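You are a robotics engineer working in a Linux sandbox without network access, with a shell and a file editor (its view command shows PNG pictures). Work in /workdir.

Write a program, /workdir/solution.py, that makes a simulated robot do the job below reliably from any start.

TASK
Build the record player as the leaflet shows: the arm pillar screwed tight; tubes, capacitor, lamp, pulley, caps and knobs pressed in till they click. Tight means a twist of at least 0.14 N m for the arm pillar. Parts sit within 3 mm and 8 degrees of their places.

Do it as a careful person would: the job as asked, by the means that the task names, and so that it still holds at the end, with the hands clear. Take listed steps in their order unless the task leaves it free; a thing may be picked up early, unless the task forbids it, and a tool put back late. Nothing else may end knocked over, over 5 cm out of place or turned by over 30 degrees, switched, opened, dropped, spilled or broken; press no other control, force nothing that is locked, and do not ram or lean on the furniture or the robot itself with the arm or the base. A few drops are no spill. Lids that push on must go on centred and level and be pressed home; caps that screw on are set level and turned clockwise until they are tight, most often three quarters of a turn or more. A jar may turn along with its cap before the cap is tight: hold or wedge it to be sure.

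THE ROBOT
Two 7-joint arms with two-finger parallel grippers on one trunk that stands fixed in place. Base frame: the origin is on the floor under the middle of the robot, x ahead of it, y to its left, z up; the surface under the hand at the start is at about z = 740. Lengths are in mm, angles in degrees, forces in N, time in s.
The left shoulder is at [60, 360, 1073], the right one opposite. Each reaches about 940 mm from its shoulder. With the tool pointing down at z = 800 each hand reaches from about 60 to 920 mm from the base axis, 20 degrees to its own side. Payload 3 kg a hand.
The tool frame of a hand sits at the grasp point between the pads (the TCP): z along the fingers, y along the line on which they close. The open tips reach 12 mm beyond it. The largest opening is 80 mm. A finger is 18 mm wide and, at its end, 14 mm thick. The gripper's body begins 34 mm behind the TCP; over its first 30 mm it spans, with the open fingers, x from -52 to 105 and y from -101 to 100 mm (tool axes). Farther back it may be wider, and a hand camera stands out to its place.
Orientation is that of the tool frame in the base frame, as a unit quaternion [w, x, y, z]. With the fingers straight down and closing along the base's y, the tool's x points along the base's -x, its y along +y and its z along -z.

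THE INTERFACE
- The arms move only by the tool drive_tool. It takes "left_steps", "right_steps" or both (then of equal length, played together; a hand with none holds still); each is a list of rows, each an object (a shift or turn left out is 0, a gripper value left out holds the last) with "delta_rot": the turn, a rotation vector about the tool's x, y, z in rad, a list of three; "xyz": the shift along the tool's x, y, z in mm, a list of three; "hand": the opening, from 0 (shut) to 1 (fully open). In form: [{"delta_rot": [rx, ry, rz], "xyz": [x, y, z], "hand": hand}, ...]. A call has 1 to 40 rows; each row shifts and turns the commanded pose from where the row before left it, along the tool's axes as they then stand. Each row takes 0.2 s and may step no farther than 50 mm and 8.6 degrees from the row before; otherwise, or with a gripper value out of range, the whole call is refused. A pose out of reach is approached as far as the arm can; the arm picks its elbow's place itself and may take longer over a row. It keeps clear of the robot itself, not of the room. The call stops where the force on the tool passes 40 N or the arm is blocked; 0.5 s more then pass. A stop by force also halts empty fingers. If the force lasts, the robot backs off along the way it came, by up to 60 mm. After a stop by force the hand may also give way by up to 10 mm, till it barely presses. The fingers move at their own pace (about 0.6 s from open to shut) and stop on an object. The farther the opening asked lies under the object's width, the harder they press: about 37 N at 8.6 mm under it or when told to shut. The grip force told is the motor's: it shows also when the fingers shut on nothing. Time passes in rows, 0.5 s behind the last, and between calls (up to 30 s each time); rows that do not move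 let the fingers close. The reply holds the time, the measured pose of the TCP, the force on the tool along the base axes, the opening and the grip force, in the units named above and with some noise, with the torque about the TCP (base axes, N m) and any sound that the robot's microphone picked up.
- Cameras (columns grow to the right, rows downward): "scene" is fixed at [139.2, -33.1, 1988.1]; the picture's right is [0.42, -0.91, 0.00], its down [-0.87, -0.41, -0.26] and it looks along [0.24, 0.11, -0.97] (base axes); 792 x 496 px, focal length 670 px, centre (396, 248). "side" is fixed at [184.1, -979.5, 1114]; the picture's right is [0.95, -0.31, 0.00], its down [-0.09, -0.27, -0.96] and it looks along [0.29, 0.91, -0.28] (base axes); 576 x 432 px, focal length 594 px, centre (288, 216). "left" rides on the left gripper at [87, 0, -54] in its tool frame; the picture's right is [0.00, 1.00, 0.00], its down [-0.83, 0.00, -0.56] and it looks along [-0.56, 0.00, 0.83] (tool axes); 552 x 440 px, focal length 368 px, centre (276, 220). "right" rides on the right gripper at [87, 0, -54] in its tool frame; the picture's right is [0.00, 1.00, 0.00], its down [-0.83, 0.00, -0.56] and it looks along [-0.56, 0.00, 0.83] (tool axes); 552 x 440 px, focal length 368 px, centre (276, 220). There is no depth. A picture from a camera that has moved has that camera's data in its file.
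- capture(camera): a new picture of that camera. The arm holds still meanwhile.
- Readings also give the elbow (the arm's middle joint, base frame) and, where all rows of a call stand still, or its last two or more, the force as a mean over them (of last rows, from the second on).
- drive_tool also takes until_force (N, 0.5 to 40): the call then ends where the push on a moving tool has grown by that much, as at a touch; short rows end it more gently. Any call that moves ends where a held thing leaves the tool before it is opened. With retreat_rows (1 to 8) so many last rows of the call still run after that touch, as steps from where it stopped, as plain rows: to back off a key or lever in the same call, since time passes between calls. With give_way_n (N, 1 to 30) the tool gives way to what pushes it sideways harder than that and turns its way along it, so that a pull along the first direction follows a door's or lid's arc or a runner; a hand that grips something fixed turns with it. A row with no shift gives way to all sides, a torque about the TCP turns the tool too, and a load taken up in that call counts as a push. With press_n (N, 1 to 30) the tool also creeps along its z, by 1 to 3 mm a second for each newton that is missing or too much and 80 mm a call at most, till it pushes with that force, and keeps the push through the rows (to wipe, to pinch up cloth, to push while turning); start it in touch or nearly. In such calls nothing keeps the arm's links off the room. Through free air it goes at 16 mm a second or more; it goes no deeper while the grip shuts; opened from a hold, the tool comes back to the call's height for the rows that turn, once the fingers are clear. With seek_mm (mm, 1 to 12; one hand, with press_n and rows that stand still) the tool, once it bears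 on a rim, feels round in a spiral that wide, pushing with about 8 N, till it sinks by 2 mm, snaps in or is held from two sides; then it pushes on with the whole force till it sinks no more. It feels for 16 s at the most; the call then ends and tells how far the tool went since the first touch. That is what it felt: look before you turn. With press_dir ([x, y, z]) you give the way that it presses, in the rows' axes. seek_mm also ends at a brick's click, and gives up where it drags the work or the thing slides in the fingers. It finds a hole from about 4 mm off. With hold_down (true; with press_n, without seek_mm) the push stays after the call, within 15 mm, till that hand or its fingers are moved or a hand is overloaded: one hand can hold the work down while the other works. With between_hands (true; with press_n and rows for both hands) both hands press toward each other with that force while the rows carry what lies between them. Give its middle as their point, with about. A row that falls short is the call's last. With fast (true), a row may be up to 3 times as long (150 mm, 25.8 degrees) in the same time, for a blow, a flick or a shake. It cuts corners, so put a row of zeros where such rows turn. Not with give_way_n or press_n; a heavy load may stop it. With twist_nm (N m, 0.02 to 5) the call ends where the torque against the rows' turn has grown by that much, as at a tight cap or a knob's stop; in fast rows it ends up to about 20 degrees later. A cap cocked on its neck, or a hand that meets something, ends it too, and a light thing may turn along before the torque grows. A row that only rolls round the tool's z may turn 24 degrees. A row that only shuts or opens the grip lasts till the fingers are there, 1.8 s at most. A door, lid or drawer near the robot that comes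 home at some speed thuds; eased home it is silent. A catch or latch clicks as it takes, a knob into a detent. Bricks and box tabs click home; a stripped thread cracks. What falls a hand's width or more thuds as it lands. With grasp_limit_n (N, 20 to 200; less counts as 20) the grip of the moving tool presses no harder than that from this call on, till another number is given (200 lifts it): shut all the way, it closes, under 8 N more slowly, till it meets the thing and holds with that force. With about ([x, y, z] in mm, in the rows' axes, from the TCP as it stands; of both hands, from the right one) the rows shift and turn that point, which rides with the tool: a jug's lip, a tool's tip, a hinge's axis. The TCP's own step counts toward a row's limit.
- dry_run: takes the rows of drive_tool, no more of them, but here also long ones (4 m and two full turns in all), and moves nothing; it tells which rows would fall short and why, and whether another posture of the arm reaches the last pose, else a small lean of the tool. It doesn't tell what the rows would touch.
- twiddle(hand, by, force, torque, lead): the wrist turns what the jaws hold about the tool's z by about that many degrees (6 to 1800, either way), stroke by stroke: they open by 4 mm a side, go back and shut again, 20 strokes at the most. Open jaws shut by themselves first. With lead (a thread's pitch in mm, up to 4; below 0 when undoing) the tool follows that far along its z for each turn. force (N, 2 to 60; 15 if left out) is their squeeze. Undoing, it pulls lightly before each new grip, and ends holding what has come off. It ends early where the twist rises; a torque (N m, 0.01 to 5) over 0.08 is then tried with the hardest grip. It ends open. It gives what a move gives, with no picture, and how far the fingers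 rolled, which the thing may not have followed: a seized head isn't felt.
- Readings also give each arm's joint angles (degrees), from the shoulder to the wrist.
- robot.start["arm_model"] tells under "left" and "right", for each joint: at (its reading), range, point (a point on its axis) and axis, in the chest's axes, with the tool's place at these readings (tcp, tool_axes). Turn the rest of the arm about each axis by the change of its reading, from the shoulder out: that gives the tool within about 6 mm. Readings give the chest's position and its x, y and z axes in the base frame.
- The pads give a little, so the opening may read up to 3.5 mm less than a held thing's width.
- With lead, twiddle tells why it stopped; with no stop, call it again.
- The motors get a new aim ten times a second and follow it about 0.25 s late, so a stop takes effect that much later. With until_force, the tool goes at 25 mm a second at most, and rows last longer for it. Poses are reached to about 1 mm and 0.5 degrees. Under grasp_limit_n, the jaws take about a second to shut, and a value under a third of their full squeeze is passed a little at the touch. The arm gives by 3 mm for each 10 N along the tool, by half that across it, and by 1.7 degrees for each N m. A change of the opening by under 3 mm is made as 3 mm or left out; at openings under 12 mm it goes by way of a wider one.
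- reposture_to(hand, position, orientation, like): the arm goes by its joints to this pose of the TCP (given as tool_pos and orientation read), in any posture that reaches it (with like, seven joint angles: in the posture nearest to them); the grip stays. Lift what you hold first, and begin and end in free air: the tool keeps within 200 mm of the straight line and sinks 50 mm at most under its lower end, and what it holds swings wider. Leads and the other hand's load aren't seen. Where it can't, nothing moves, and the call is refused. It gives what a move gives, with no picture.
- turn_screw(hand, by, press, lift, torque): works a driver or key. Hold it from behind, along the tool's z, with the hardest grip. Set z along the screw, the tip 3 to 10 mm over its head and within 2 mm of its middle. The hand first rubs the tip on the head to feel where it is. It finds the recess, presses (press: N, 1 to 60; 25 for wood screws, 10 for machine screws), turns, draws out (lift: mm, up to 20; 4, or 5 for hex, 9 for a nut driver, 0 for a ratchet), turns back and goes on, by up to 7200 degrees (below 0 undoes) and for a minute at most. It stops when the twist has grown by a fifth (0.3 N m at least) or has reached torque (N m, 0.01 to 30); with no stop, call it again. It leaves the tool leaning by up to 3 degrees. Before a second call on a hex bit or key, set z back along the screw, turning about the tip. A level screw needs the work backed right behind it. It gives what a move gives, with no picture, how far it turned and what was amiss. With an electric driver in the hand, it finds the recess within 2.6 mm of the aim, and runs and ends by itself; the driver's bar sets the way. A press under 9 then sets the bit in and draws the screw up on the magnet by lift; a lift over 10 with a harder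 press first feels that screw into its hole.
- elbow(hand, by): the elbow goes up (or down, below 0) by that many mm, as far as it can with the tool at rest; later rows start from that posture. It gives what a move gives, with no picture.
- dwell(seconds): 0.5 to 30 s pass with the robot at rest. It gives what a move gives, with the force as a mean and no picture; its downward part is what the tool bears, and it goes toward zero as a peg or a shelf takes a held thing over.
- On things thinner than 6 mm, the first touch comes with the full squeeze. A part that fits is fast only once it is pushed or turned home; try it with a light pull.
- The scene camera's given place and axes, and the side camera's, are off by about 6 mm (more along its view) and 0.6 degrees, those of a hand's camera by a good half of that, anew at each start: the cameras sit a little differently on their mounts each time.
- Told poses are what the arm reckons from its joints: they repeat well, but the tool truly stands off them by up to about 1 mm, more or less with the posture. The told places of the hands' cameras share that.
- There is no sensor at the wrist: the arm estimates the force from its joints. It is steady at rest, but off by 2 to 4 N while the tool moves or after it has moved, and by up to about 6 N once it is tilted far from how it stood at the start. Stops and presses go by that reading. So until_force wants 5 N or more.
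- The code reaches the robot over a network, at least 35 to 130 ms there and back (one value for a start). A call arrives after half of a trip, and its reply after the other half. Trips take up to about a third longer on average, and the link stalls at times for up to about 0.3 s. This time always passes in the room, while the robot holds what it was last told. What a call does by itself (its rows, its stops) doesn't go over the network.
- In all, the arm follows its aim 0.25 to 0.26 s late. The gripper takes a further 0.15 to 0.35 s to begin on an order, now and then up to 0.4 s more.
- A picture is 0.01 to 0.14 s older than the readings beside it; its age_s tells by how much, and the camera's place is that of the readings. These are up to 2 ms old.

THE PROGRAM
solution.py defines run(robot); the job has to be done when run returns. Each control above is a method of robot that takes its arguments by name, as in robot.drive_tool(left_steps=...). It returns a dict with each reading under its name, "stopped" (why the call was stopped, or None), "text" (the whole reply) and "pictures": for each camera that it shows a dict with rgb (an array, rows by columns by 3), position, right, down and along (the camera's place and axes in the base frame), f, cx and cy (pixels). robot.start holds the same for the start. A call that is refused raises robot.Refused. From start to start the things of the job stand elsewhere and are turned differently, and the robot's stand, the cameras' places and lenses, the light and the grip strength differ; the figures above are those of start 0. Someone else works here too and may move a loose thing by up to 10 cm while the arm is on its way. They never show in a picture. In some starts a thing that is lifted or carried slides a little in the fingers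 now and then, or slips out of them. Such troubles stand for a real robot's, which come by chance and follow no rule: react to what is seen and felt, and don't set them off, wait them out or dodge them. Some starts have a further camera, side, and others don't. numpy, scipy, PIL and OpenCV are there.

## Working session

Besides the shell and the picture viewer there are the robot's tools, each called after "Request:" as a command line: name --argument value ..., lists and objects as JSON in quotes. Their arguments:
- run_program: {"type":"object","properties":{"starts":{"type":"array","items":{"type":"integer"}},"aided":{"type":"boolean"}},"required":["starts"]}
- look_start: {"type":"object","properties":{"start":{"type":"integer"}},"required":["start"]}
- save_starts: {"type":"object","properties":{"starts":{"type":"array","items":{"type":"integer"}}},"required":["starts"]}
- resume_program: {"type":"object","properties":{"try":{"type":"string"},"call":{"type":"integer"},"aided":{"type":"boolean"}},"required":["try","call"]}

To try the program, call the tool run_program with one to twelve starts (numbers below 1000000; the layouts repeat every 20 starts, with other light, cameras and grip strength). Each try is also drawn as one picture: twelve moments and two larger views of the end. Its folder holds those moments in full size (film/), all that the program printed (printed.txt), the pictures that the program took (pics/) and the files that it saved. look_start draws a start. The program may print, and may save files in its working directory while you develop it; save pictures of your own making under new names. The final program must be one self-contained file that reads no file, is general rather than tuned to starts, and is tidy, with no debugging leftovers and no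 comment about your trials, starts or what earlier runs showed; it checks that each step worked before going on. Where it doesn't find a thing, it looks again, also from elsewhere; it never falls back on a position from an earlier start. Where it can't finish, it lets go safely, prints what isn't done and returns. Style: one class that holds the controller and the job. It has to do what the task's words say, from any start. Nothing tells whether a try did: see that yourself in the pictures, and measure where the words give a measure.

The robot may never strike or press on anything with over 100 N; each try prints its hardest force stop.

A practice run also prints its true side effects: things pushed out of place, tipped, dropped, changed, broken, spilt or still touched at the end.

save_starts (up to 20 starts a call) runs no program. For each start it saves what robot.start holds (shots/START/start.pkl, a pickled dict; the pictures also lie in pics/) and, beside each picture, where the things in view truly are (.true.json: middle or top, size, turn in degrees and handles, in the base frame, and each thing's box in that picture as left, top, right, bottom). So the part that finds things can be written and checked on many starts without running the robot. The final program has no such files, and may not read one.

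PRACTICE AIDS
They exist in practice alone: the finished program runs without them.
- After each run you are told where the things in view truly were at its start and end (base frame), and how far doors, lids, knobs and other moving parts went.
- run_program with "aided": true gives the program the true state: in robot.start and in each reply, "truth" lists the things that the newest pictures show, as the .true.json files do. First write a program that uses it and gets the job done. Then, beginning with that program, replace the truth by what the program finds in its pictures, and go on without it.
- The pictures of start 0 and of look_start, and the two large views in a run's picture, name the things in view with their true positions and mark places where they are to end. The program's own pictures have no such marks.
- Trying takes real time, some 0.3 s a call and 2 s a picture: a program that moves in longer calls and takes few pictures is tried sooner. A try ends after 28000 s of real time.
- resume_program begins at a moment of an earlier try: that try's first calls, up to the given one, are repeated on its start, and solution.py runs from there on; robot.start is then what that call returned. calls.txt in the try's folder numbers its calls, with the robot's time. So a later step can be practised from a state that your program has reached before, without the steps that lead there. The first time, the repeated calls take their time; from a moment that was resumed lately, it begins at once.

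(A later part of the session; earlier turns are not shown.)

```bash
cd /workdir && cat src/30_find.py
```

```text
    # ------------------------------------------------------------------ finding things

    def mosaic(self, views, height, hidden):
        """A map of how far a level plane looks lighter and warmer than the table, 4 mm to the cell."""
        grid = np.stack(np.meshgrid(np.arange(150, 1200, 4.0), np.arange(-800, 800, 4.0), [height], indexing="ij"), -1)[:, :, 0]
        total, count = np.zeros(grid.shape[:2]), np.zeros(grid.shape[:2])
        for view in views:
            bare = self.expect(view, hidden)[1] < 0
            seen = np.log(view.rgb + 8)
            light, warm = seen.mean(2), seen[..., 0] - seen[..., 2]
            greyest = bare & (warm < np.percentile(warm[bare], 35)) & (light > np.percentile(light[bare], 15))
            pale = np.clip((light - np.median(light[greyest]) - 0.1) / 0.25, 0, 1)
            pale *= np.clip((warm - np.median(warm[greyest]) - 0.01) / 0.05, 0, 1)
            pixels = self.project(view, grid)
            shown = self.in_frame(view, pixels) & (self.sample(bare.astype(np.float32), pixels) > 0.99)
            total += shown * self.sample(pale.astype(np.float32), pixels)
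            count += shown
        return grid, ((total - count / 2) / np.maximum(count, 1)).astype(np.float32)

    def find_patches(self, views, middle, span, light, dark, yaws, hidden):
        """The turns and places round a middle at which one rectangle looks light and the rest of a larger one dark."""
        grid, pale = self.mosaic(views, middle[2], hidden)
        cells = np.stack(np.meshgrid(*[np.arange(-260, 261, 4.0)] * 2, [0.0], indexing="ij"), -1)[:, :, 0]
        scores = []
        for yaw in yaws:
            local = (cells @ turn("z", yaw))[..., :2]
            inner, outer = (((local >= low) & (local <= high)).all(-1) for low, high in (light, dark))
            kernel = inner / inner.sum() - (outer & ~inner) / (outer & ~inner).sum()
            scores.append(cv2.filter2D(pale, -1, kernel.astype(np.float32), borderType=cv2.BORDER_CONSTANT))
        best, turns = np.max(scores, 0), np.argmax(scores, 0)
        peaks = np.argwhere((best == ndimage.maximum_filter(best, 9)) & (np.abs(grid - middle)[..., :2] < span).all(-1))
        peaks = sorted(map(tuple, peaks), key=lambda cell: -best[cell])[:5]
        return [(yaws[turns[cell]], grid[cell]) for cell in peaks]

    def find_deck(self, views):
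        half = np.array(DECK_HALF)
        for yaw, place in self.find_patches(views, [600, 0, self.table + DECK_HEIGHT], (350, 500), (-half, half),
                                            (-half - 20, half + 20), range(-90, 90, 3), []):
            ways = [Record(name="chassis", shape=DECK, p=place, R=turn("z", yaw + more)) for more in (0, 180)]
            shown = [view for view in views if self.in_frame(view, self.project(view, place), -50)]
            shares = [np.mean([self.fit([view], copy(deck), [], (6, 6, 3, 0.3, 0.3, 2), (14, 10, 6, 3, 2)) for view in shown] or [0])
                      for deck in ways]
            if max(shares) > 0.5:
                deck = ways[int(np.argmax(shares))]
                self.fit(shown, deck, [], (6, 6, 2, 0, 0, 2), (10, 6, 4))
                return deck
        return None

    def find_leaflet(self, views):
        """The leaflet that leans behind the chassis."""
        half, found = LEAFLET_HALF, [(0.3, None)]
        for yaw, place in self.find_patches(views, self.deck.p + [260, 0, -DECK_HEIGHT], (130, 250), ((0, -half), (30, half)),
                                            ((-25, -half - 30), (30, half + 30)), range(-30, 31, 2), [self.deck]):
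            for aside in (0, -25, 25):
                R = turn("z", yaw)
                board = Record(name="leaflet", shape=LEAFLET, p=place + aside * R[:, 1], R=R @ turn("y", LEAFLET_LEAN))
                found.append((self.fit(views, board, [self.deck], (6, 15, 0.5, 0, 1, 2), (14, 10, 6, 3, 2), R), board))
        return max(found, key=lambda item: item[0])[1]

    def expect(self, view, things):
        """The picture that the known things and the fingers should give: log colours and indices."""
        height, width = view.rgb.shape[:2]
        pixels = np.stack(np.meshgrid(np.arange(1.5, width, 4), np.arange(1.5, height, 4)), -1)
        _, colour, index = self.cast(view, pixels.reshape(-1, 2), things + [view.fingers])
        colour, index = colour.reshape(*pixels.shape[:2], 3), index.reshape(pixels.shape[:2])
        return [cv2.resize(image.astype(np.float32), (width, height), interpolation=cv2.INTER_NEAREST) for image in (colour, index)]

    def balance(self, view, things):
        """Takes the light's strength and tint out of a picture, and marks what the known things don't explain."""
        seen, (expected, index) = np.log(view.rgb + 8), self.expect(view, things + self.surroundings)
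        flat = cv2.erode((np.abs(cv2.Laplacian(expected[..., 0], -1)) < 1e-3).astype(np.uint8), np.ones((7, 7))) > 0
        bare = flat & ((index < 0) | np.isclose(expected[..., 0], math.log(BEIGE[0]), atol=0.01))
        gain = cv2.GaussianBlur(seen, (0, 0), 0.8) - expected
        local = np.median(gain[bare], 0) if bare.any() else np.zeros(3)
        for slack, size in ((0.3, 60), (0.15, 30), (0.1, 20)):
            weight = (bare * self.likeness(gain - local, np.zeros(3), 0.08, slack)).astype(np.float32)[::4, ::4, None] + 1e-4
            small = np.concatenate([(gain - local)[::4, ::4] * (weight - 1e-4), weight], 2).astype(np.float32)
            small = cv2.GaussianBlur(small, (0, 0), size / 4)
            local = local + cv2.resize(small[..., :3] / (small[..., 3:] + 0.01), seen.shape[1::-1])
        view.plain = (gain - local + expected).astype(np.float32)
        light = seen.mean(2)
        glints = cv2.GaussianBlur(np.clip(light - cv2.medianBlur(light, 5) - 0.08, 0, 0.2), (0, 0), 3) / 0.012
        view.odd = (bare * np.clip(1 - self.likeness(gain - local, np.zeros(3), 0.1, 0.22) + glints, 0, 1)).astype(np.float32)

    @staticmethod
    def likeness(seen, colour, hue_slack=None, light_slack=0.4):
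        """How alike log colours are, from 0 to 1."""
        gap = seen - colour
        light = gap.mean(-1)
        if hue_slack is None:
            hue_slack = 0.09 + 0.25 * np.linalg.norm(colour - colour.mean(-1, keepdims=True), axis=-1)
        return np.exp(-0.5 * (((gap - light[..., None]) ** 2).sum(-1) / hue_slack ** 2 + (light / light_slack) ** 2))

    def seeds(self, view, key, count=4):
        """Pixels at which a part's key patch may lie, each with its merit."""
        colour, _, radius = key
        size = radius * view.f / (view.p[2] - self.table) * max(-view.R[2, 2], 0.7)
        like = (view.odd * self.likeness(view.plain, np.log(colour))).astype(np.float32)
        blob = cv2.GaussianBlur(like, (0, 0), 0.6 * size) - 0.8 * cv2.GaussianBlur(like, (0, 0), 1.5 * size)
        rows, columns = np.nonzero((blob == ndimage.maximum_filter(blob, int(2 * size) | 1)) & (blob > 0.07))
        return sorted(zip(blob[rows, columns], np.c_[columns, rows].astype(float)), key=lambda seed: -seed[0])[:count]

    def guesses(self, view, name, key, pixel, pose, others):
        """The likeliest places of a part in a resting pose (its axes and height) whose key patch lies near a pixel."""
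        model, (lying, height) = KINDS[name], pose
        low, high = self.bounds(model.shape)
        step = min(12.0, 400 / np.linalg.norm(np.maximum(high - key[1], key[1] - low)))
        span = 360 if model.symmetry == 1 or abs(lying[2, 2]) < 0.9 else 180 if model.symmetry else 1
        scale = view.f / (view.p[2] - self.table)
        grain, reach = max(1.5, 0.8 * scale), (key[2] + 3) * scale
        shifts = np.stack(np.meshgrid(*[np.arange(-reach, reach + 0.1, grain)] * 2), -1).reshape(-1, 2)
        shifts = shifts[np.hypot(*shifts.T) < reach]
        others, slopes, found = others + [view.fingers], self.slopes(view), []
        spacing = max(4.0, 4 * scale, len(self.outline(model.shape, 300 * UP, 4 / scale)[0]) / 75)
        for yaw in np.arange(0, span, step):
            R = turn("z", yaw) @ lying
            patch = R @ key[1]

            def place(at):
                ray = self.rays(view, at[None])[0]
                return view.p + ray * (height + patch[2] - view.p[2]) / min(ray[2], -0.1) - patch

            part = Record(name=name, shape=model.shape, R=R, p=place(pixel))
            edges = self.edges(view, part, others, spacing)
            if len(edges.pixels) > 8:
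                spots = edges.pixels[:, None] + shifts
                gradient = sum(self.sample(slopes[k], spots) * edges.normals[:, None, k:k + 1] for k in (0, 1))
                score = np.clip(self.response(gradient, edges) / 0.3, -0.3, np.where(edges.faint, 0.5, 1)[:, None]).sum(0)
                best = np.argsort(-score)[:40]
                beside = (edges.pixels + np.array([2.5, -2.5])[:, None, None] * edges.normals).reshape(-1, 2)
                colours = self.cast(view, beside, [part] + others)[1]
                alike = self.likeness(self.sample(view.plain, beside[:, None] + shifts[best]), colours[:, None], None, 0.5).mean(0)
                score = score[best] / (len(spots) + 10) * alike
                part.p = place(pixel + shifts[best[score.argmax()]])
                found.append((score.max(), part))
        scores = np.array([score for score, _ in found])
        peaks = np.flatnonzero((scores >= np.roll(scores, 1)) & (scores >= np.roll(scores, -1)) & (scores > 0.15))
        return [found[k][1] for k in peaks[np.argsort(-scores[peaks])][:2]]

    def colour_fit(self, view, part, others):
        """How much of the part is in view, how well its colours agree, and how bare it is round it."""
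        low, high = self.bounds(part.shape)
        corners = np.array([np.where(corner, high, low) for corner in np.ndindex(2, 2, 2)])
        pixels = self.project(view, corners @ part.R.T + part.p)
        low, high = pixels.min(0), pixels.max(0)
        grid = np.stack(np.meshgrid(*np.linspace(1.1 * low - 0.1 * high, 1.1 * high - 0.1 * low, 32).T), -1).reshape(-1, 2)
        whole = self.cast(view, grid, [part])[2] == 0
        _, colour, index = self.cast(view, grid, [part] + others + [view.fingers])
        seen, framed = self.sample(view.plain, grid), self.in_frame(view, grid)
        inside = (index == 0) & framed
        ring = np.diff([ndimage.binary_dilation(whole.reshape(32, 32), iterations=k) for k in (1, 3)], axis=0).ravel()
        ring &= framed & (index != len(others) + 1)
        if not inside.any() or not ring.any():
            return 0.0, 0.0, 0.0
        return (inside.sum() / whole.sum(), self.likeness(seen[inside], colour[inside], None, 0.5).mean(),
                self.likeness(seen[ring], colour[ring] - 0.1, 0.12, 0.35).mean())

    def showing(self, views, part, others, least):
        """The views in which at least this share of a part should be seen."""
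        size = np.ptp(self.bounds(part.shape))
        views = [view for view in views if self.in_frame(view, self.project(view, part.p), -4 * size)]
        return [view for view in views if self.colour_fit(view, part, others)[0] > least]

    def judge(self, views, part, others, reaches=(4, 3, 2), freedom=(4, 4, 0, 0, 0, 8), least=0.5):
        """Fits a part to the pictures that show it; notes the share of its edges that fit, and how sure it is."""
        views, part.share, part.sure = self.showing(views, part, others, least), 0.0, 0.0
        if views:
            part.share = self.fit(views, part, others, freedom, reaches)
            _, colours, bare = np.mean([self.colour_fit(view, part, others) for view in views], 0)
            part.terms = part.share, colours, bare, len(views)  #D
            part.sure = part.share * math.sqrt(colours * bare)
        return part

    def polish(self, views, part, others, **options):
        """Tries poses near that of a resting part, and the part turned end for end; gives the surest."""
        middle, aside = KINDS[part.name].keys[0][1], unit(np.cross(UP, part.R[:, 2] + 0.1 * part.R[:, 1]))
        nudges = [(0, 0, 0), (0, 3, 0), (0, -3, 0), (0, 0, 3), (0, 0, -3)]
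        if abs(part.R[2, 2]) < 0.9:
            nudges += [(5, 2, 0), (-5, 2, 0), (5, -2, 0), (-5, -2, 0), (180, 0, 0), (180, 0, 4), (180, 0, -4)]
        tries = []
        for yaw, sideways, lengthways in nudges:
            new = copy(part)
            new.R = turn("z", yaw) @ part.R
            new.p = part.p + ((part.R - new.R) @ middle) * [1, 1, 0] + sideways * aside + lengthways * np.cross(aside, UP)
            tries.append(self.judge(views, new, others, (4, 3, 2, 2), **options))
        return max(tries, key=lambda new: new.sure + new.share / 4)

    @cache
    def resting_poses(self, name):
        """The ways in which a part can rest on a level top, the usual one first: its axes and its origin's height."""
        model = KINDS[name]
        points, (tilt, height) = self.skin(model.shape, np.ptp(self.bounds(model.shape)) / 40), model.lies or (0, 0.0)
        poses = [(turn("y", tilt), height)]
        for heading in range(0, 360 // model.symmetry if model.symmetry else 1, 90):
            ways = turn("y", np.arange(181.0)[:, None]) @ turn("z", heading)
            heights = -(ways[:, 2] @ points.T).min(1)
            middles = heights + ways[:, 2] @ points.mean(0)
            for k in np.flatnonzero((middles == ndimage.minimum_filter(middles, 31, mode="mirror")) & (middles < 40)):
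                if all(ways[k, 2] @ R[2] < 0.95 for R, _ in poses):
                    poses.append((ways[k], heights[k]))
        return poses

    def levels(self, view, pixel, others):
        """The heights of the tops on which something that shows at this pixel may lie."""
        ray = self.rays(view, pixel[None])[0]
        for top in [self.table] + [thing.p[2] + thing.shape[0].high[2] for thing in others if thing.name in ("chassis", "platter")]:
            point = view.p + ray * (top + 10 - view.p[2]) / min(ray[2], -0.1)
            above, below = self.distance(np.array([point, point - 10 * UP]), others)
            if above > 0 and (top == self.table or below < 1) and self.distance(point - 10 * UP, self.surroundings) > 0:
                yield top

    def candidates(self, views, name, poses, others, wanted=np.inf):
        """The places at which the pictures may show a part of this kind in one of the poses, the surest first."""
        found = []
        seeds = [(*seed, view, key) for view in views for key in KINDS[name].keys for seed in self.seeds(view, key)]
        for _, pixel, view, key in sorted(seeds, key=lambda seed: -seed[0])[:40]:
            certain = [part for part in found if part.sure > CERTAIN]
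            if len(certain) >= wanted:
                break
            for pose in [(R, top + height) for top in self.levels(view, pixel, others + certain) for R, height in poses]:
                for part in self.guesses(view, name, key, pixel, pose, others):
                    if not any(self.alike(part, old) for old in found) and not self.overlap(part, certain):
                        found.append(self.judge(views, part, others))
        best = []
        for part in sorted(found, key=lambda part: -part.sure):
            rivals = [other for other in best if other.R[2] @ part.R[2] > 0.95]
            if len(best) < 3 + len(poses) and part.sure > SURE / 2 and not self.overlap(part, rivals):
                best.append(self.polish(views, part, others))
        for part in best:
            part.sure *= 1.0 if part.R[2] @ poses[0][0][2] > 0.95 else 0.92
        return sorted(best, key=lambda part: -part.sure)

    @staticmethod
    def alike(one, other):
        """Whether two poses of a part come to nearly the same."""
        symmetry, cosines = KINDS[one.name].symmetry, (one.R * other.R).sum(0)
        around = abs(cosines[0]) if symmetry == 2 else cosines[0] if symmetry else 1.0
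        return np.linalg.norm(one.p - other.p) < 2.5 and min(around, cosines[2]) > 0.99

    def overlap(self, part, others):
        """Whether the part would share its room with one of the others."""
        core = np.array([np.mean(self.bounds([solid]), 0) for solid in part.shape]) @ part.R.T + part.p
        return bool(others) and self.distance(core, others).min() < 0.5

    def missing(self):
        """The names of the parts that aren't accounted for."""
        known = self.things() + [arm.load for arm in self.arms if arm.load]
        return Counter(step.name for step in STEPS) - Counter(thing.name for thing in known)

    def forget(self, part):
        self.loose = [other for other in self.loose if other is not part]

    def take_stock(self, views, fallen=True):
        """Forgets the loose parts that the pictures don't bear out, and looks in them for all that are missing."""
        for view in views:
            self.balance(view, self.things())
        for part in self.loose:
            others = self.things(but=part)
            if self.showing(views, part, others, 0.8):
                seen = self.judge(views, copy(part), others)
                if seen.sure < SURE and seen.share < 0.75:
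                    self.log('refuted', part.name, part.p, seen.sure, seen.share)  #D
                    self.forget(part)
        for view in views if self.missing() else ():
            self.balance(view, self.things())
        found = []
        for name in filter(self.missing().get, KINDS):
            poses = self.resting_poses(name)[:None if fallen else 1]
            found += self.candidates(views, name, poses, self.things(), self.missing()[name])
            self.accept(found, CERTAIN)
        self.accept(found, DOUBTFUL)
        self.log('stock', len(views), 'missing', list(self.missing()))  #D

    def accept(self, found, least):
        """Takes the surest candidates for the missing parts."""
        for part in sorted(found, key=lambda part: -part.sure):
            if part.name in self.missing() and part.sure > least and not self.overlap(part, self.things()):
                self.loose.append(part)
                self.log('found', part.name, part.p, part.R[2], part.sure)  #D
```

```bash
cd /workdir && cat src/40_arms.py src/45_look.py
```

```text
    # ------------------------------------------------------------------ the arms' geometry

    def read_arm(self, side, sign):
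        model, chest = self.robot.start["arm_model"][side], np.array(self.robot.start["chest position"])
        axes = unit(np.array(model["axis"]))
        tool = Rotation.from_matrix(np.array(model["tool_axes"]).T).as_matrix()
        return Record(side=side, sign=sign, zero=np.radians(model["at"]), limits=np.radians(model["range"]),
                      points=chest + model["point"], axes=axes, tcp=chest + model["tcp"], tool=tool, load=None)

    @staticmethod
    def forward(arm, q):
        """For rows of joint angles: the tool's places and axes, and the joints' points and axes."""
        R, shift = np.tile(np.eye(3), (len(q), 1, 1)), np.zeros((len(q), 3))
        points, axes = [], []
        for point, axis, angle in zip(arm.points, arm.axes, (q - arm.zero).T):
            points.append(R @ point + shift)
            axes.append(R @ axis)
            R = R @ spin(np.outer(angle, axis))
            shift = points[-1] - R @ point
        return R @ arm.tcp + shift, R @ arm.tool, np.stack(points, 1), np.stack(axes, 1)

    def inverse(self, arm, p, R, q, rounds=30):
        """Joint angles that give the tool's poses, found from q on with its swivel kept, and whether they do."""
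        swivel = q[:, 2].copy()
        for left in range(rounds, -1, -1):
            tool_p, tool_R, points, axes = self.forward(arm, q)
            error = np.c_[(p - tool_p) / 300, rotvec(R @ tool_R.swapaxes(1, 2))]
            if left:
                J = np.concatenate([np.cross(axes, tool_p[:, None] - points) / 300, axes], 2).swapaxes(1, 2)
                wish = np.zeros_like(q)
                wish[:, 2] = 0.4 * (swivel - q[:, 2]) * (left > 4)
                rest = error[..., None] - J @ wish[..., None]
                step = wish + (J.swapaxes(1, 2) @ np.linalg.solve(J @ J.swapaxes(1, 2) + 1e-3 * np.eye(6), rest))[..., 0]
                q = np.clip(q + step / np.maximum(1, np.abs(step).max(1, keepdims=True) / 0.4), *arm.limits.T)
        return q, np.linalg.norm(error, axis=1) < 0.003

    def postures(self, arm, p, R):
        """The easiest posture for each of the tool's poses, and what it costs (inf where there is none)."""
        swivels = (0.0, -0.6, 0.6)
        p, R = np.tile(p, (len(swivels), 1)), np.tile(R, (len(swivels), 1, 1))
        q = np.tile(NEAT_POSTURE, (len(p), 1))
        wrist = p - 200 * R[:, :, 2] - arm.points[0]
        q[:, 0] = np.arctan2(wrist[:, 1], wrist[:, 0]) * arm.axes[0, 2]
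        _, tool, _, axes = self.forward(arm, q)
        rest = tool.swapaxes(1, 2) @ R
        roll = np.arctan2(rest[:, 1, 0] - rest[:, 0, 1], rest[:, 0, 0] + rest[:, 1, 1])
        middle = arm.limits[6].mean()
        q[:, 6] = (roll * (axes[0, 6] @ tool[0, :, 2]) - middle + np.pi) % (2 * np.pi) - np.pi + middle
        q[:, 2] = np.repeat(swivels, len(p) // len(swivels))
        q, reached = self.inverse(arm, p, R, q)
        cost = np.where(reached, self.strain(arm, q), np.inf).reshape(len(swivels), -1)
        best, poses = cost.argmin(0), np.arange(cost.shape[1])
        return q.reshape(len(swivels), -1, 7)[best, poses], cost[best, poses]

    @staticmethod
    def strain(arm, q):
        """The cost of postures: joints near their limits, a straight wrist or elbow, a twisted arm."""
        spare = np.degrees(np.minimum(q - arm.limits[:, 0], arm.limits[:, 1] - q))
        spare[:, 3] = np.minimum(spare[:, 3], np.degrees(q[:, 3]) - 24)
        spare[:, 5] = np.minimum(spare[:, 5], np.degrees(q[:, 5]) - 10)
        cost = 2 * np.exp(-spare / 8).sum(1) + 0.5 * q[:, 2] ** 2 + 0.15 * q[:, 4] ** 2 + 0.02 * (q[:, 6] - arm.limits[6].mean()) ** 2
        return np.where(spare.min(1) > 4, cost, np.inf)

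    # ------------------------------------------------------------------ keeping clear

    def distance(self, points, things, most=60.0):
        """The distance of points from the nearest of the things (below 0 inside), up to a limit."""
        flat = points.reshape(-1, 3)
        nearest = np.full(len(flat), most)
        span_low, span_high = flat.min(0) - most, flat.max(0) + most
        for thing in things:
            low, high = self.bounds(thing.shape)
            middle, half = thing.p + thing.R @ (low + high) / 2, np.abs(thing.R) @ (high - low) / 2
            if (middle + half < span_low).any() or (middle - half > span_high).any():
                continue
            near = np.flatnonzero((np.abs(flat - middle) < half + most).all(1))
            x, y, z = ((flat[near] - thing.p) @ thing.R).T
            best = nearest[near]
            for s in thing.shape:
                gaps = [np.maximum(s.low[2] - z, z - s.high[2])]
                if s.round:
                    gaps.append(np.hypot(x - s.at[0], y - s.at[1]) - max(s.r0, s.r1))
                else:
                    gaps += [np.maximum(s.low[0] - x, x - s.high[0]), np.maximum(s.low[1] - y, y - s.high[1])]
                outside = np.sqrt(sum(np.maximum(gap, 0) ** 2 for gap in gaps))
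                best = np.minimum(best, np.where(outside > 0, outside, np.max(gaps, 0)))
            nearest[near] = best
        return nearest.reshape(points.shape[:-1])

    @staticmethod
    def skin(shape, step):
        """Points all over the surface of a shape."""
        points = []
        for s in shape:
            lines = [np.linspace(low, high, math.ceil((high - low) / step) + 1) for low, high in zip(s.low, s.high)]
            grid = np.stack(np.meshgrid(*lines), -1).reshape(-1, 3)
            grid = grid[((grid == s.low) | (grid == s.high)).any(1)]
            if s.round:
                out = grid[:, :2] - s.at
                grid[:, :2] = s.at + unit(out) * np.abs(out).max(1, keepdims=True)
            points.append(grid)
        return np.vstack(points)

    def arm_balls(self, arm, q):
        """The middles (posture, ball, xyz) and the radii of balls that enclose the arm, the hand's last."""
        p, R, points, axes = self.forward(arm, q)
        backward = {4: points[:, 3] - points[:, 4], 6: -R[:, :, 2]}
        for joint, way in backward.items():
            axes[:, joint] *= np.sign((axes[:, joint] * way).sum(1, keepdims=True))
        middles = [points[:, joint] + along * axes[:, axis] for joint, axis, along, _ in ARM_BALLS]
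        return np.stack(middles + [p - 60 * R[:, :, 2]], 1), np.array([ball[3] for ball in ARM_BALLS] + [125.0])

    def arm_gaps(self, arm, q, things, other_q=None):
        """How far the arm's links stay from everything, the other arm included, in each posture."""
        other = self.other(arm)
        middles, radii = self.arm_balls(arm, q)
        links = np.minimum(self.distance(middles[:, :-1], things + self.surroundings, 160.0), middles[:, :-1, 2] - self.table)
        links[:, :3] = np.minimum(links[:, :3], self.distance(middles[:, :3], self.columns, 160.0))
        others, other_radii = self.arm_balls(other, (other.rest if other_q is None else other_q)[None])
        apart = np.linalg.norm(middles[:, :, None] - others[0], axis=3) - other_radii - 30
        return np.minimum((links - radii[:-1]).min(1), (apart.min(2) - radii).min(1))

    def gaps(self, points, p, R, things, most=25.0):
        """How far points of the tool stay from the table and from the things, in each of its poses."""
        placed = p[:, None] + points @ R.swapaxes(1, 2)
        return placed[..., 2].min(1) - self.table, self.distance(placed, things + self.surroundings + self.columns, most).min(1)

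    def other(self, arm):
        return next(other for other in self.arms if other is not arm)

    def path_gaps(self, arm, q, other_q):
        """How far the whole arm, with its hand and load, stays from everything in each posture."""
        points = [self.skin(HAND + mirrored(arm.width, FINGERTIP + STEM), 16.0)]
        if arm.load:
            points.append(self.skin(arm.load.shape, 10.0) @ arm.load.R.T + arm.load.p)
        p, R = self.forward(arm, q)[:2]
        things = self.things()
        return np.min([*self.gaps(np.vstack(points), p, R, things, 60.0), self.arm_gaps(arm, q, things, other_q)], 0)

    # ------------------------------------------------------------------ moving

    def absorb(self, reply):
        for arm in self.arms:
            w, x, y, z = reply[f"{arm.side}_orientation"]
            arm.p, arm.R = np.array(reply[f"{arm.side}_tool_pos"], float), Rotation.from_quat([x, y, z, w]).as_matrix()
            arm.q, arm.width = np.radians(reply[f"{arm.side}_joint angles"]), reply[f"{arm.side}_grip_width"]
            arm.force = np.array(reply[f"{arm.side}_contact_force"])
        self.heard += "".join(line for line in reply.get("text", "").splitlines() if line.startswith("heard"))
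        return reply

    def command(self, control, **arguments):
        """Calls one of the robot's controls, and makes sure that the hands still hold what they held."""
        try:
            reply = self.absorb(getattr(self.robot, control)(**arguments))
        except self.robot.Refused as refusal:
            raise Trouble(f"{control} was refused: {refusal}") from refusal
        self.watch(control, arguments, reply)  #D
        for arm in self.arms:
            if arm.load and (arm.width < 0.55 * arm.load.width or "left the tool" in (reply["stopped"] or "")):
                name, arm.load = arm.load.name, None
                self.mishap = np.r_[arm.p[:2], self.table]
                raise Trouble(f"the {name} slipped out of the fingers")
        return reply

    def drive(self, arm, rows, **stops):
        return self.command("drive_tool", **{f"{arm.side}_steps": rows}, **stops)

    def pause(self, arm, rows=1):
        return self.drive(arm, [{"xyz": [0, 0, 0]}] * rows)

    def follow(self, arm, places, ways, **stops):
        """Moves the tool through these poses, a row to each; gives the reply."""
        places, ways = np.vstack([arm.p, places]), np.concatenate([arm.R[None], ways])
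        shifts = np.einsum("ni,nij->nj", np.diff(places, axis=0), ways[:-1])
        rotations = rotvec(ways[:-1].swapaxes(1, 2) @ ways[1:])
        rows = [{"xyz": shift.tolist(), "delta_rot": rotation.tolist()} for shift, rotation in zip(shifts, rotations)]
        for first in range(0, len(rows), 40):
            reply = self.drive(arm, rows[first:first + 40], **stops)
            if reply["stopped"]:
                break
        return reply

    def glide(self, arm, p, R=None, step=30.0, **stops):
        """Moves the tool along a straight line; gives the reply."""
        rotation = np.zeros(3) if R is None else rotvec(arm.R.T @ R)
        count = max(1, math.ceil(np.linalg.norm(p - arm.p) / step), math.ceil(np.degrees(np.linalg.norm(rotation)) / 6))
        shares = np.arange(1, count + 1)[:, None] / count
        return self.follow(arm, arm.p + shares * (p - arm.p), arm.R @ spin(shares * rotation), **stops)

    def lower(self, arm, p, R, force=8.0):
        """Goes down slowly, the last of the way gently; tells how far short of the place something stopped it."""
        for height, step in ((5.0, CAUTIOUS), (0.0, GENTLE)):
            if arm.p[2] > p[2] + height and self.glide(arm, p + height * UP, R, step, until_force=force)["stopped"]:
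                return arm.p[2] - p[2]
        return 0.0

    def approach(self, arm, p, R):
        """Goes slowly to a place where nothing should be."""
        if self.glide(arm, p, R, CAUTIOUS, until_force=10)["stopped"]:
            raise Trouble("the hand met something on its way")

    def rise(self, arm, height):
        """Goes straight up, slowly at first."""
        start = arm.p
        for way, step in ((min(height, 24), 4), (height, 15)):
            if self.glide(arm, start + way * UP, step=step)["stopped"] and arm.p[2] < start[2] + way / 2:
                raise Trouble("the hand is held back on its way up")

    def aim(self, arm, p, R):
        """Brings the tool to a pose as exactly as it goes."""
        for _ in range(4):
            if np.linalg.norm(p - arm.p) < 0.25 and np.degrees(np.linalg.norm(rotvec(arm.R.T @ R))) < 0.25:
                break
            self.approach(arm, p, R)
            self.pause(arm, 2)

    def set_opening(self, arm, opening, **limits):
        self.drive(arm, [{"hand": float(np.clip(opening / 80, 0, 1))}], **limits)

    def raised(self, arm, q, height):
        """The posture in which the tool stands higher up, drawn in as far as it has to be."""
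        p, R = self.forward(arm, q[None])[:2]
        inward = unit((arm.points[0] - p[0]) * [1, 1, 0])
        targets = np.r_[p[0, :2], max(p[0, 2], height)] + np.outer([0, 40, 90], inward)
        found, reached = self.inverse(arm, targets, np.tile(R, (3, 1, 1)), np.tile(q, (3, 1)))
        return found[reached][0] if reached.any() else q

    def travel(self, arm, goal):
        """Brings the arm into a posture by the first route that keeps well clear of everything."""
        other = self.other(arm)
        if goal is not arm.rest and np.abs(other.q - other.rest).max() > 0.1:
            self.travel(other, other.rest)
        best, most = None, -np.inf
        for route in self.routes(arm, arm.q, goal):
            path = np.vstack([np.linspace(a, b, 2 + int(np.abs(b - a).max() / 0.05)) for a, b in zip(route, route[1:])])
            gaps, p = self.path_gaps(arm, path, other.q), self.forward(arm, path)[0]
            near_ends = np.min([gaps[end] - 3 + 0.1 * np.linalg.norm(p - p[end], axis=1) for end in (0, -1)], 0)
            margin = (gaps - np.minimum(near_ends, 45.0)).min()
            if margin > most and (gaps > np.minimum(near_ends, 12.0)).all():
                best, most = route, margin
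            if most > 0:
                break
        if best is None:
            raise Trouble("there is no clear way for the arm")
        for a, b in zip(best, best[1:]):
            legs = np.linspace(a, b, 2 + int(np.abs(b - a).max() / (0.7 if arm.load else 1.2)))
            for start, end in zip(legs, legs[1:]):
                if arm.load:
                    self.carry(arm, start, end)
                else:
                    self.reposture(arm, end)

    def carry(self, arm, start, end):
        """Goes from one posture to another at an easy pace, so that a load that slips isn't flung."""
        p, R = self.forward(arm, np.linspace(start, end, 21))[:2]
        shifts, turns = np.diff(p, axis=0), np.degrees(rotvec(R[1:] @ R[:-1].swapaxes(1, 2)))
        count = math.ceil(20 * np.linalg.norm([shifts / CARRYING, turns / 6], axis=2).max() + 0.1)
        if self.follow(arm, *self.forward(arm, np.linspace(start, end, count + 1)[1:])[:2])["stopped"]:
            raise Trouble(f"the arm was stopped while it carried the {arm.load.name}")
        self.log('   carry', count, np.degrees(arm.q - end), np.linalg.norm(arm.p - p[-1]))  #D
        if np.abs(arm.q - end).max() > 0.15 or np.linalg.norm(arm.p - p[-1]) > 5:
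            self.reposture(arm, end)

    def routes(self, arm, start, goal):
        """Lists of postures to go through, the lowest and most direct first."""
        yield [start, goal]
        for height in self.table + np.array([180.0, 250.0, 340.0]):
            up, over = self.raised(arm, start, height), self.raised(arm, goal, height)
            yield from ([start, up, goal], [start, over, goal], [start, up, over, goal])
        for roll in (up[6], over[6]):
            yield [start, up, np.r_[arm.rest[:6], roll], over, goal]
        for share, detour in zip(np.tile([0.2, 0.5, 0.8], 15), np.random.default_rng(0).normal(0, 0.35, (45, 7))):
            via = start + share * (goal - start) + detour
            if np.isfinite(self.strain(arm, via[None])[0]):
                yield [start, via, goal]

    def reposture(self, arm, q):
        if np.abs(q - arm.q).max() > 0.01:
            p, R = self.forward(arm, q[None])[:2]
            x, y, z, w = Rotation.from_matrix(R[0]).as_quat().tolist()
            reply = self.command("reposture_to", hand=arm.side, position=p[0].tolist(), orientation=[w, x, y, z],
                                 like=np.degrees(q).tolist())
            if reply["stopped"]:
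                raise Trouble(f"the arm was stopped on its way: {reply['stopped']}")

    def park(self):
        for arm in sorted(self.arms, key=lambda arm: -arm.sign * arm.p[1]):
            self.travel(arm, arm.rest)

    # ------------------------------------------------------------------ looking

    def read_camera(self, arm):
        """Where the hand's camera is said to sit in the tool's frame."""
        picture = self.robot.start["pictures"][arm.side]
        axes = Rotation.from_matrix(np.array([picture["right"], picture["down"], picture["along"]]).T).as_matrix()
        return Record(p=(picture["position"] - arm.p) @ arm.R, R=arm.R.T @ axes)

    def look(self, arm):
        """Takes a picture with the arm's camera, once the arm has come to rest."""
        self.pause(arm, 2)
        reply = self.robot.capture(camera=arm.side)
        self.keep(arm, reply)  #D
        return self.view_of(arm, reply["pictures"][arm.side])

    def view_of(self, arm, picture):
        rgb = picture["rgb"].astype(np.float32)
        view = Record(arm=arm, rgb=rgb, smooth=cv2.GaussianBlur(picture["rgb"], (0, 0), 1.5),
                      f=picture["f"], centre=np.array([picture["cx"], picture["cy"]]) - 0.5,
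                      fingers=Record(shape=mirrored(arm.width, FINGER_SEEN), p=arm.p, R=arm.R))
        self.mount(view)
        return view

    @staticmethod
    def mount(view):
        """Puts a view's camera on the hand, as well as its place there is known."""
        tool, camera = view.fingers, view.arm.camera
        view.p, view.R = tool.p + tool.R @ camera.p, tool.R @ camera.R

    def look_from(self, arm, q):
        self.travel(arm, q)
        return self.look(arm)

    def survey(self, shift=0):
        """Pictures of the whole table from high above; with a shift, from other places."""
        views = []
        for arm in self.arms:
            for x, y, tilt, yaw in ((420, 470, 32, 0), (570, 470, 12, 0), (540, 150, 12, -15), (420, 150, 32, -15)):
                R = turn("z", (yaw + shift / 3) * arm.sign) @ turn("y", tilt) @ TOOL_DOWN
                p = np.array([x, (y - shift) * arm.sign, self.table + 410]) - R @ arm.camera.p
                views.append(self.look_from(arm, self.postures(arm, p[None], R[None])[0][0]))
        return views

    def look_at(self, target, distance, yaw=None, slant=0.0, arms=None):
        """Pictures of a point (one, or none if it can't be had) from the nearest clear pose to the wished one.

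        yaw is the heading of the camera's view, slant how far it looks ahead instead of straight down.
        """
        grid = np.stack(np.meshgrid(np.arange(-180, 180, 20.0), [-10, 0, 12, 24, 34, 46], [1, 1.3]), -1).reshape(-1, 3)
        R = turn("z", grid[:, :1]) @ turn("y", 34 - grid[:, 1:2]) @ TOOL_DOWN
        wish = np.abs(grid[:, 1] - slant) / 20 + 3 * (grid[:, 2] - 1)
        if yaw is not None:
            wish += np.abs((grid[:, 0] - yaw + 180) % 360 - 180) / 25
        found = []
        for arm in arms or self.arms:
            eyes = target - distance * grid[:, 2:] * (R @ arm.camera.R[:, 2])
            q, cost = self.postures(arm, eyes - R @ arm.camera.p, R)
            cost += wish + np.linalg.norm(eyes - arm.p, axis=1) / 500
            found += [(cost[k], arm, q[k], eyes[k]) for k in np.flatnonzero(np.isfinite(cost))]
        for _, arm, q, eye in sorted(found, key=lambda item: item[0]):
            sight = np.linspace(eye, target, 40)[:-5]
            if self.distance(sight, self.things()).min() > 5 and self.path_gaps(arm, q[None], self.other(arm).rest)[0] > 30:
                return [self.look_from(arm, q)]
        return []

    def look_twice(self, target, distance, slant):
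        """Pictures of a point from two sides."""
        views = self.look_at(target, distance, None, slant)
        for first in list(views):
            yaw = math.degrees(math.atan2(first.R[1, 2], first.R[0, 2]))
            views += self.look_at(target, distance, yaw - math.copysign(90, yaw), slant, [first.arm])
        return views

    def scan(self, yaw=0.0, slant=0.0):
        """Pictures of the chassis and of the table all round it, near enough to tell the parts apart."""
        spots = [(170, 490), (0, 490), (-170, 490), (-170, 260), (0, 260), (170, 260), (170, 80), (-190, 80)]
        spots = [(x, y, -DECK_HEIGHT) for x, y in spots] + [(0, 80, DECK_HEIGHT)] * bool(self.loose or self.built)
        return [view for arm in self.arms for spot in np.multiply(spots, [1, arm.sign, 1])
                for view in self.look_at(self.deck.p + self.deck.R @ spot, 280, yaw * arm.sign, slant, [arm])]

    def calibrate(self):
        """Finds how both cameras truly sit, and with that the chassis, from views of it all round."""
        places = []
        for arm in self.arms:
            target = self.deck.p + self.deck.R @ [20, 20 * arm.sign, 0]
            sides = ((0, 0, 270), (80, 34, 250), (-80, 34, 250), (-130 * arm.sign, 0, 230), (0, 34, 220))
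            views = [view for yaw, slant, distance in sides for view in self.look_at(target, distance, yaw, slant, [arm])]
            places += self.adjust_camera(arm, views)
        self.deck.p = np.mean([deck.p for deck in places], 0)
        self.deck.R = Rotation.from_matrix([deck.R for deck in places]).mean().as_matrix()
        self.deck.R = turn("z", np.degrees(rotvec(self.deck.R)[2]))
        self.table = self.deck.p[2] - DECK_HEIGHT
        self.surroundings = [Record(shape=SURROUNDINGS, p=self.deck.p, R=self.deck.R)]

    def adjust_camera(self, arm, views):
        """Sets the camera so that the chassis is level and alike in all views and the pads are in their place."""
        sights = []
        for view in views:
            deck = copy(self.deck)
            self.fit([view], deck, [], (4, 4, 4, 1, 1, 1), (16, 12, 8, 6))
            if self.fit([view], deck, [], (4, 4, 4, 1, 1, 1), (4, 3, 2, 1.5)) > 0.6:
                sights.append((view, (deck.p - view.p) @ view.R, view.R.T @ deck.R))
        if len(sights) < 3:
            raise Trouble("the chassis doesn't show well enough to set the camera by")
        told = arm.camera

        def misfit(x, pads):
            arm.camera = camera = Record(p=told.p + x[:3], R=told.R @ spin(np.radians(x[3:6])))
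            errors = [x[:3] / 3, x[3:6] / 0.5]
            if pads:
                errors += [(camera.p + camera.R @ pads.p) / 0.15, [np.degrees(rotvec(camera.R @ pads.R)[2]) / 0.07]]
            for view, p, R in sights:
                self.mount(view)
                errors += [(view.p + view.R @ p - self.deck.p - x[6:9]) / 0.5,
                           (np.degrees(rotvec(view.R @ R @ self.deck.R.T)) - x[9] * UP) / 0.1]
            return np.concatenate(errors)

        pads = None
        for _ in range(2):
            misfit(least_squares(misfit, np.zeros(10), loss="soft_l1", args=[pads]).x, pads)
            pads = pads or self.find_pads([view for view, _, _ in sights])
        return [Record(p=view.p + view.R @ p, R=view.R @ R) for view, p, R in sights]

    def find_pads(self, views):
        """The tool's pose in the camera's frame, by the outer edges of the pads, which all the views share."""
        view, tool = copy(views[0]), views[0].fingers
        view.rgb = np.mean([view.rgb for view in views], 0)
        view.smooth = cv2.GaussianBlur(view.rgb, (0, 0), 1.5)
        low, high = self.bounds(tool.shape[:2])
        pads = Record(shape=[box(*zip(low, high), BLACK)], p=tool.p, R=tool.R)
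        gap = box(*zip(low + [-1, 8, -1], high + [1, -8, 1]), GREY)
        for reach in (14, 12, 9, 6, 4, 3, 2, 1.5):
            view.fingers = Record(shape=[gap] + tool.shape[4:], p=pads.p, R=pads.R)
            self.fit([view], pads, [], (1, 1, 1, 0, 0, 0.3), (reach,), tool.R)
        return Record(p=(pads.p - view.p) @ view.R, R=view.R.T @ pads.R)
```

```bash
cd /workdir && cat src/50_plan.py
```

```text
    # ------------------------------------------------------------------ choosing grasps

    @cache
    def holds(self, name, from_below=False):
        """The ways to hold a kind of part, in groups of one orientation: the tool's poses in its frame."""
        model, groups = KINDS[name], []
        body = Record(shape=HAND, p=np.zeros(3), R=np.eye(3))
        surface = self.skin(model.shape[:3] if name == "platter" else model.shape, 3.0)
        pitches = range(95, 270, 5) if from_below else range(-10, 21, 5) if name == "platter" else range(-90, 91, 5)
        for grip in model.grips:
            fingers = Record(shape=mirrored(grip.width, FINGERTIP + STEM), p=np.zeros(3), R=np.eye(3))
            line = grip.at + np.outer(np.arange(grip.z0 + 0.25, grip.z1, 0.5), UP)
            heights = np.arange(grip.z0, grip.z1 + 9, 1.0 if grip.z1 - grip.z0 < 22 else 2.5) - 8 * from_below
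            shifts = np.stack(np.meshgrid([0.0, -2.5, 2.5, -5.0, 5.0, -7.0, 7.0, -8.5, 8.5], 0.0, heights), -1).reshape(-1, 3)
            places = grip.at + shifts @ turn("z", grip.yaw).T
            near = surface[np.linalg.norm(surface[:, :2] - grip.at[:2], axis=1) < 45]
            for pitch in pitches:
                R = turn("z", grip.yaw) @ turn("y", pitch) @ TOOL_DOWN
                local = (line - places[:, None]) @ R
                touch = (np.abs(local[..., 0]) < 8) & (local[..., 2] > -6) & (local[..., 2] < 11)
                length = touch.sum(1) / 2
                middle = (local * touch[..., None]).sum(1) / np.maximum(touch.sum(1), 1)[:, None]
                cost = grip.cost + 5 * np.exp(-(length - 4) / 2.5) + ((middle - [0, 0, 3]) ** 2).sum(1) / 40
                cost += np.abs(shifts[:, 0]) / 10 + places[:, 2] / 60 + min(abs(pitch - 4), 90) / 30
                good = np.flatnonzero(length >= 4)
                own = (near - places[good, None]) @ R
                good = good[(self.distance(own, [body], 5.0).min(1) > 4) & (self.distance(own, [fingers], 1.0).min(1) > -0.7)]
                if len(good):
                    groups.append(Record(R=R, p=places[good], cost=cost[good], width=grip.width, firm=grip.cost < SHAKY))
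        return sorted(groups, key=lambda group: group.cost.min())

    def rough_holds(self, part):
        """Holds askew or by the ends, which do for shifting a round part that lies on its side."""
        surface, groups = self.skin(part.shape, 2.0), []
        length, across = np.ptp(surface[:, 2]), np.ptp(surface[:, 0])
        middle = np.mean(self.bounds(part.shape), 0)
        shifts = np.stack(np.meshgrid([0.0, -3, 3, -5.5, 5.5], 0.0, -np.arange(0.0, 9.0)), -1).reshape(-1, 3)
        for skew in range(0, 360, 15):
            upright = turn("x", skew) @ turn("y", -90) @ TOOL_DOWN
            local = (surface - middle) @ upright
            between = local[np.abs(local[:, 0]) < 11, 1]
            if np.ptp(between) + 2 * GAP > 80 or length > 1.6 * across and 30 < min(skew % 180, -skew % 180) < 90:
                continue
            places = middle + upright[:, 1] * (between.min() + between.max()) / 2 + shifts @ upright.T
            cost = SHAKY + 3 * abs(math.sin(math.radians(2 * skew))) + np.abs(shifts) @ [0.4, 0, 0.25]
            groups += [Record(R=upright @ turn("y", lean), p=places, cost=cost + abs(lean) / 24, width=np.ptp(between), firm=False)
                       for lean in (0, -8, 8, -15, 15, -22, 22, -32, 32)]
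        return sorted(groups, key=lambda group: group.cost[0])

    @staticmethod
    def ways(part):
        """The orientations that come to the same for a resting part; on a free spot any heading will do."""
        symmetry, anyhow = KINDS[part.name].symmetry, getattr(part, "anyhow", False)
        headings = turn("z", np.arange(0, 360, 10.0)[:, None])
        if not symmetry and abs(part.R[2, 2]) > 0.9:
            return part.R @ headings
        if symmetry:
            ways = part.R @ turn("z", np.arange(0, 360, 360 / symmetry)[:, None])
        else:
            level = unit(np.cross(UP, part.R[:, 2]))
            rolls = np.add.outer([0, 180], [0] if anyhow else [0, -6, 6, -12, 12, -18, 18]).reshape(-1, 1)
            ways = np.column_stack([np.cross(level, part.R[:, 2]), level, part.R[:, 2]]) @ turn("z", rolls)
        return (headings[::2, None] @ ways).reshape(-1, 3, 3) if anyhow else ways

    def relief(self, middle, things, half=260):
        """The height of everything round a point, a cell to the mm, widened by each of the margins."""
        eye = Record(p=np.r_[middle[:2], 1e5], R=np.diag([1.0, -1.0, -1.0]), f=1e5 - self.table, centre=np.full(2, half))
        pixels = np.stack(np.meshgrid(*[np.arange(2 * half + 1.0)] * 2), -1).reshape(-1, 2)
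        depth = self.cast(eye, pixels, things)[0]
        heights = (eye.p[2] + depth * self.rays(eye, pixels)[:, 2]).reshape(2 * half + 1, -1).astype(np.float32)
        widened = {}
        for margin in (1, 2, 3, 5, 8, 12):
            disc = np.hypot(*np.mgrid[-margin:margin + 1, -margin:margin + 1]) <= margin + 0.5
            widened[margin] = cv2.dilate(heights, disc.astype(np.uint8))
        return Record(middle=middle, half=half, heights=widened, top=heights.max())

    @staticmethod
    def headroom(relief, margin, points):
        """How far the lowest of each set of points stays above the widened relief."""
        column = np.clip(points[..., 0] - relief.middle[0] + relief.half + 0.5, 0, 2 * relief.half).astype(int)
        row = np.clip(relief.middle[1] - points[..., 1] + relief.half + 0.5, 0, 2 * relief.half).astype(int)
        return (points[..., 2] - relief.heights[margin][row, column]).min(-1)

    @cache
    def finger_skin(self, opening):
        return self.skin(mirrored(opening, FINGERTIP + STEM), 4.5)

    def crowding(self, relief, p, R, opening):
        """What it costs to bring the hand straight down to each of these places (inf where it would touch)."""
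        cost = np.zeros(len(p))
        groups = [(self.hand_skin[::17], HAND_ROOM[:1]), (self.finger_skin(opening), FINGER_ROOM), (self.hand_skin, HAND_ROOM)]
        for points, levels in groups:
            points = points @ R.T
            points = points[points[:, 2] < relief.top + 12 - p[:, 2].min()]
            left = np.flatnonzero(np.isfinite(cost))
            if len(points) and len(left):
                placed = (p[left, None] + points).astype(np.float32)
                for margin, room, price in levels:
                    cost[left[self.headroom(relief, margin, placed) < room]] += price
        return cost

    def has_room(self, p, R, opening, things):
        return np.isfinite(self.crowding(self.relief(p, things), p[None], R, opening)[0])

    def stations(self, part, relief, hold, unseen):
        """For each way round of a resting part and each place of a hold: the cost of having the hand there."""
        costs = []
        for R in self.ways(part):
            p, tool = part.p + hold.p @ R.T, R @ hold.R
            cost = np.full(len(p), np.inf)
            if tool[2, 2] < -0.1 and abs(tool[2, 1]) < 0.35:
                cost = self.crowding(relief, p, tool, hold.width + 2 * GAP) + 10 * abs(tool[2, 1])
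                if unseen and np.isfinite(cost).any():
                    eye = p + tool @ self.arms[0].camera.p + NEAR * UP
                    sight = eye[:, None] + np.linspace(0, 0.85, 25)[:, None] * (p - eye)[:, None]
                    cost += unseen * (self.headroom(relief, 2, sight) < 5)
            costs.append(cost)
        return np.array(costs)

    def plan(self, ends, holds, others, worst=np.inf, arms=None):
        """The cheapest way for one hand to hold a part in each of these poses in turn, or None."""
        reliefs, best = [self.relief(end.p, others) for end in ends], None
        for hold in map(copy, holds):
            costs = []
            for end, relief in zip(ends, reliefs):
                hopeful = hold.cost + sum(cost.min(0) for cost in costs) < worst
                hold.p, hold.cost, costs = hold.p[hopeful], hold.cost[hopeful], [cost[:, hopeful] for cost in costs]
                if hopeful.any():
                    costs.append(self.stations(end, relief, hold, 2.0 * (end is not ends[-1])))
            if len(hold.p) and (hold.cost + sum(cost.min(0) for cost in costs)).min() < worst:
                for arm in arms or self.arms:
                    found = self.best_postures(arm, hold, ends, costs, others)
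                    if found and found.cost < worst:
                        best, worst = found, found.cost
        if best:
            best.gaps = [self.widest_gap(best, end.p, way, relief) for end, way, relief in zip(ends, best.ways, reliefs)]
        return best

    def best_postures(self, arm, hold, ends, costs, others):
        """Adds the arm's part to the costs of a hold's stations, and picks the cheapest of them."""
        place, chosen = np.argmin(hold.cost + sum(cost.min(0) for cost in costs)), []
        for end, cost in zip(ends, costs):
            ways = self.ways(end)
            free = np.flatnonzero(np.isfinite(cost).any(1))
            p, R = end.p + ways[free] @ hold.p[place], ways[free] @ hold.R
            q, strain = self.postures(arm, p, R)
            above, reached = self.inverse(arm, p + HOVER * UP, R, q, 10)
            gaps = np.minimum(self.arm_gaps(arm, q, others), self.arm_gaps(arm, above, others))
            strain += self.strain(arm, above) / 2 + np.where(reached & (gaps > 8), 3 * np.exp(-np.abs(gaps) / 15), np.inf)
            total = cost[free] + (strain + self.blame(arm, p, R))[:, None]
            chosen.append((total.min(0), ways[free][total.argmin(0)], above[total.argmin(0)]))
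        total = hold.cost + sum(end[0] for end in chosen)
        place = total.argmin()
        if not np.isfinite(total[place]):
            return None
        return Record(arm=arm, cost=total[place], p=hold.p[place], R=hold.R, width=hold.width, firm=hold.firm, ends=ends,
                      ways=[end[1][place] for end in chosen], hovers=[end[2][place] for end in chosen])

    def blame(self, arm, p, R):
        """The further cost of poses of the tool like those in which something has gone wrong."""
        return 3.0 * sum((np.linalg.norm(p - failure.p, axis=1) < 25) & ((R * failure.R).sum((1, 2)) > 2.85)
                         for failure in self.failures if failure.arm is arm)

    def widest_gap(self, plan, place, way, relief):
        """The most room beside each pad that brings the fingers no nearer to anything than is safe."""
        gaps = [min(gap, (80 - plan.width) / 2) for gap in (8.0, 6.0, 4.5, GAP)]
        costs = [self.crowding(relief, (place + way @ plan.p)[None], way @ plan.R, plan.width + 2 * gap)[0] for gap in gaps]
        return next(gap for gap, cost in zip(gaps, costs) if cost <= costs[-1] + 0.35 and cost < np.inf or gap == gaps[-1])

    def free_spots(self, part, near, others):
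        """Open places on the table beside the chassis, the handiest first."""
        grid = np.stack(np.meshgrid(np.arange(-120, 121, 20), np.r_[-520:-279:20, 280:521:20], -DECK_HEIGHT), -1).reshape(-1, 3)
        spots = self.deck.p + grid @ self.deck.R.T
        room = self.distance(spots + 10 * UP, others, 250.0) - np.ptp(self.bounds(part.shape), axis=0).max() / 2
        merit = np.minimum(room, 100) - np.linalg.norm(spots - near, axis=1) / 20 - np.linalg.norm(grid - [-30, 0, 0], axis=1) / 30
        chosen = []
        for spot in spots[room > 5][np.argsort(-merit[room > 5])]:
            if len(chosen) < 5 and all(np.linalg.norm(spot - other) > 100 for other in chosen):
                chosen.append(spot)
        return chosen

    def rests(self, part, near, others, poses):
        """The part in each of the resting poses on each free spot."""
        spots = self.free_spots(part, near, others)
        return [Record(name=part.name, shape=part.shape, p=spot + height * UP, R=R, anyhow=True, step=None)
                for R, height in poses for spot in spots]

    def plan_shift(self, part, rest, others, worst=np.inf):
        """A plan to bring a part to a free spot, by whatever hold."""
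        holds = self.holds(part.name, part.R[2, 2] < -0.5)
        if not KINDS[part.name].symmetry and max(abs(part.R[2, 2]), abs(rest.R[2, 2])) < 0.9:
            holds = holds + self.rough_holds(part)
        return self.plan([part, rest], holds, others, worst)

    def plan_move(self, part, step):
        """A plan to the seat if there is a good one, else to a spot on the table from which it will go better."""
        others, goal = self.things(but=part), self.seat(step)
        goal.p = goal.p + (step.short or -1.5 * step.clicks) * UP
        firm = [hold for hold in self.holds(part.name) if hold.firm]
        best = self.plan([part, goal], firm, others)
        worst = best.cost - RELAY if best else np.inf
        poses = [pose for pose in self.resting_poses(part.name) if pose[0][2, 2] > max(part.R[2, 2] - 0.2, -0.5)]
        for rest in self.rests(part, part.p, others, poses[:1] if best else poses) if worst > 4 else ():
            second = self.plan([rest, goal], firm, others, worst)
            if second:
                rest.R, rest.anyhow = second.ways[0], False
            if second or not best and rest.R[2, 2] > part.R[2, 2] + 0.5:
                first = self.plan_shift(part, rest, others, worst - second.cost + SHAKY if second else np.inf)
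                if first:
                    first.then = second  #D
                    first.cost += RELAY + (second.cost if second else RELAY)
                    return first
        return best

    def plan_clearing(self, part):
        """A plan to take away the nearest loose neighbour of a part that the hand can't get at."""
        gaps = [(self.distance(self.middle(part)[None], [other], 200.0)[0], other) for other in self.loose if other is not part]
        for gap, other in sorted(gaps, key=lambda item: item[0]):
            others = self.things(but=other)
            for rest in self.rests(other, other.p, others, self.resting_poses(other.name)[:1]) if gap < 130 else ():
                plan = np.linalg.norm(rest.p - part.p) > 170 and self.plan_shift(other, rest, others)
                if plan:
                    return plan
        return None

    def seat(self, step):
        """The pose in which a step's part is to end."""
        base = next(thing for thing in [self.deck] + self.built if thing.name == step.on)
        return Record(name=step.name, shape=KINDS[step.name].shape, p=base.p + base.R @ step.place,
                      R=base.R @ turn("z", step.yaw), base=base, step=step, tight=False)
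```

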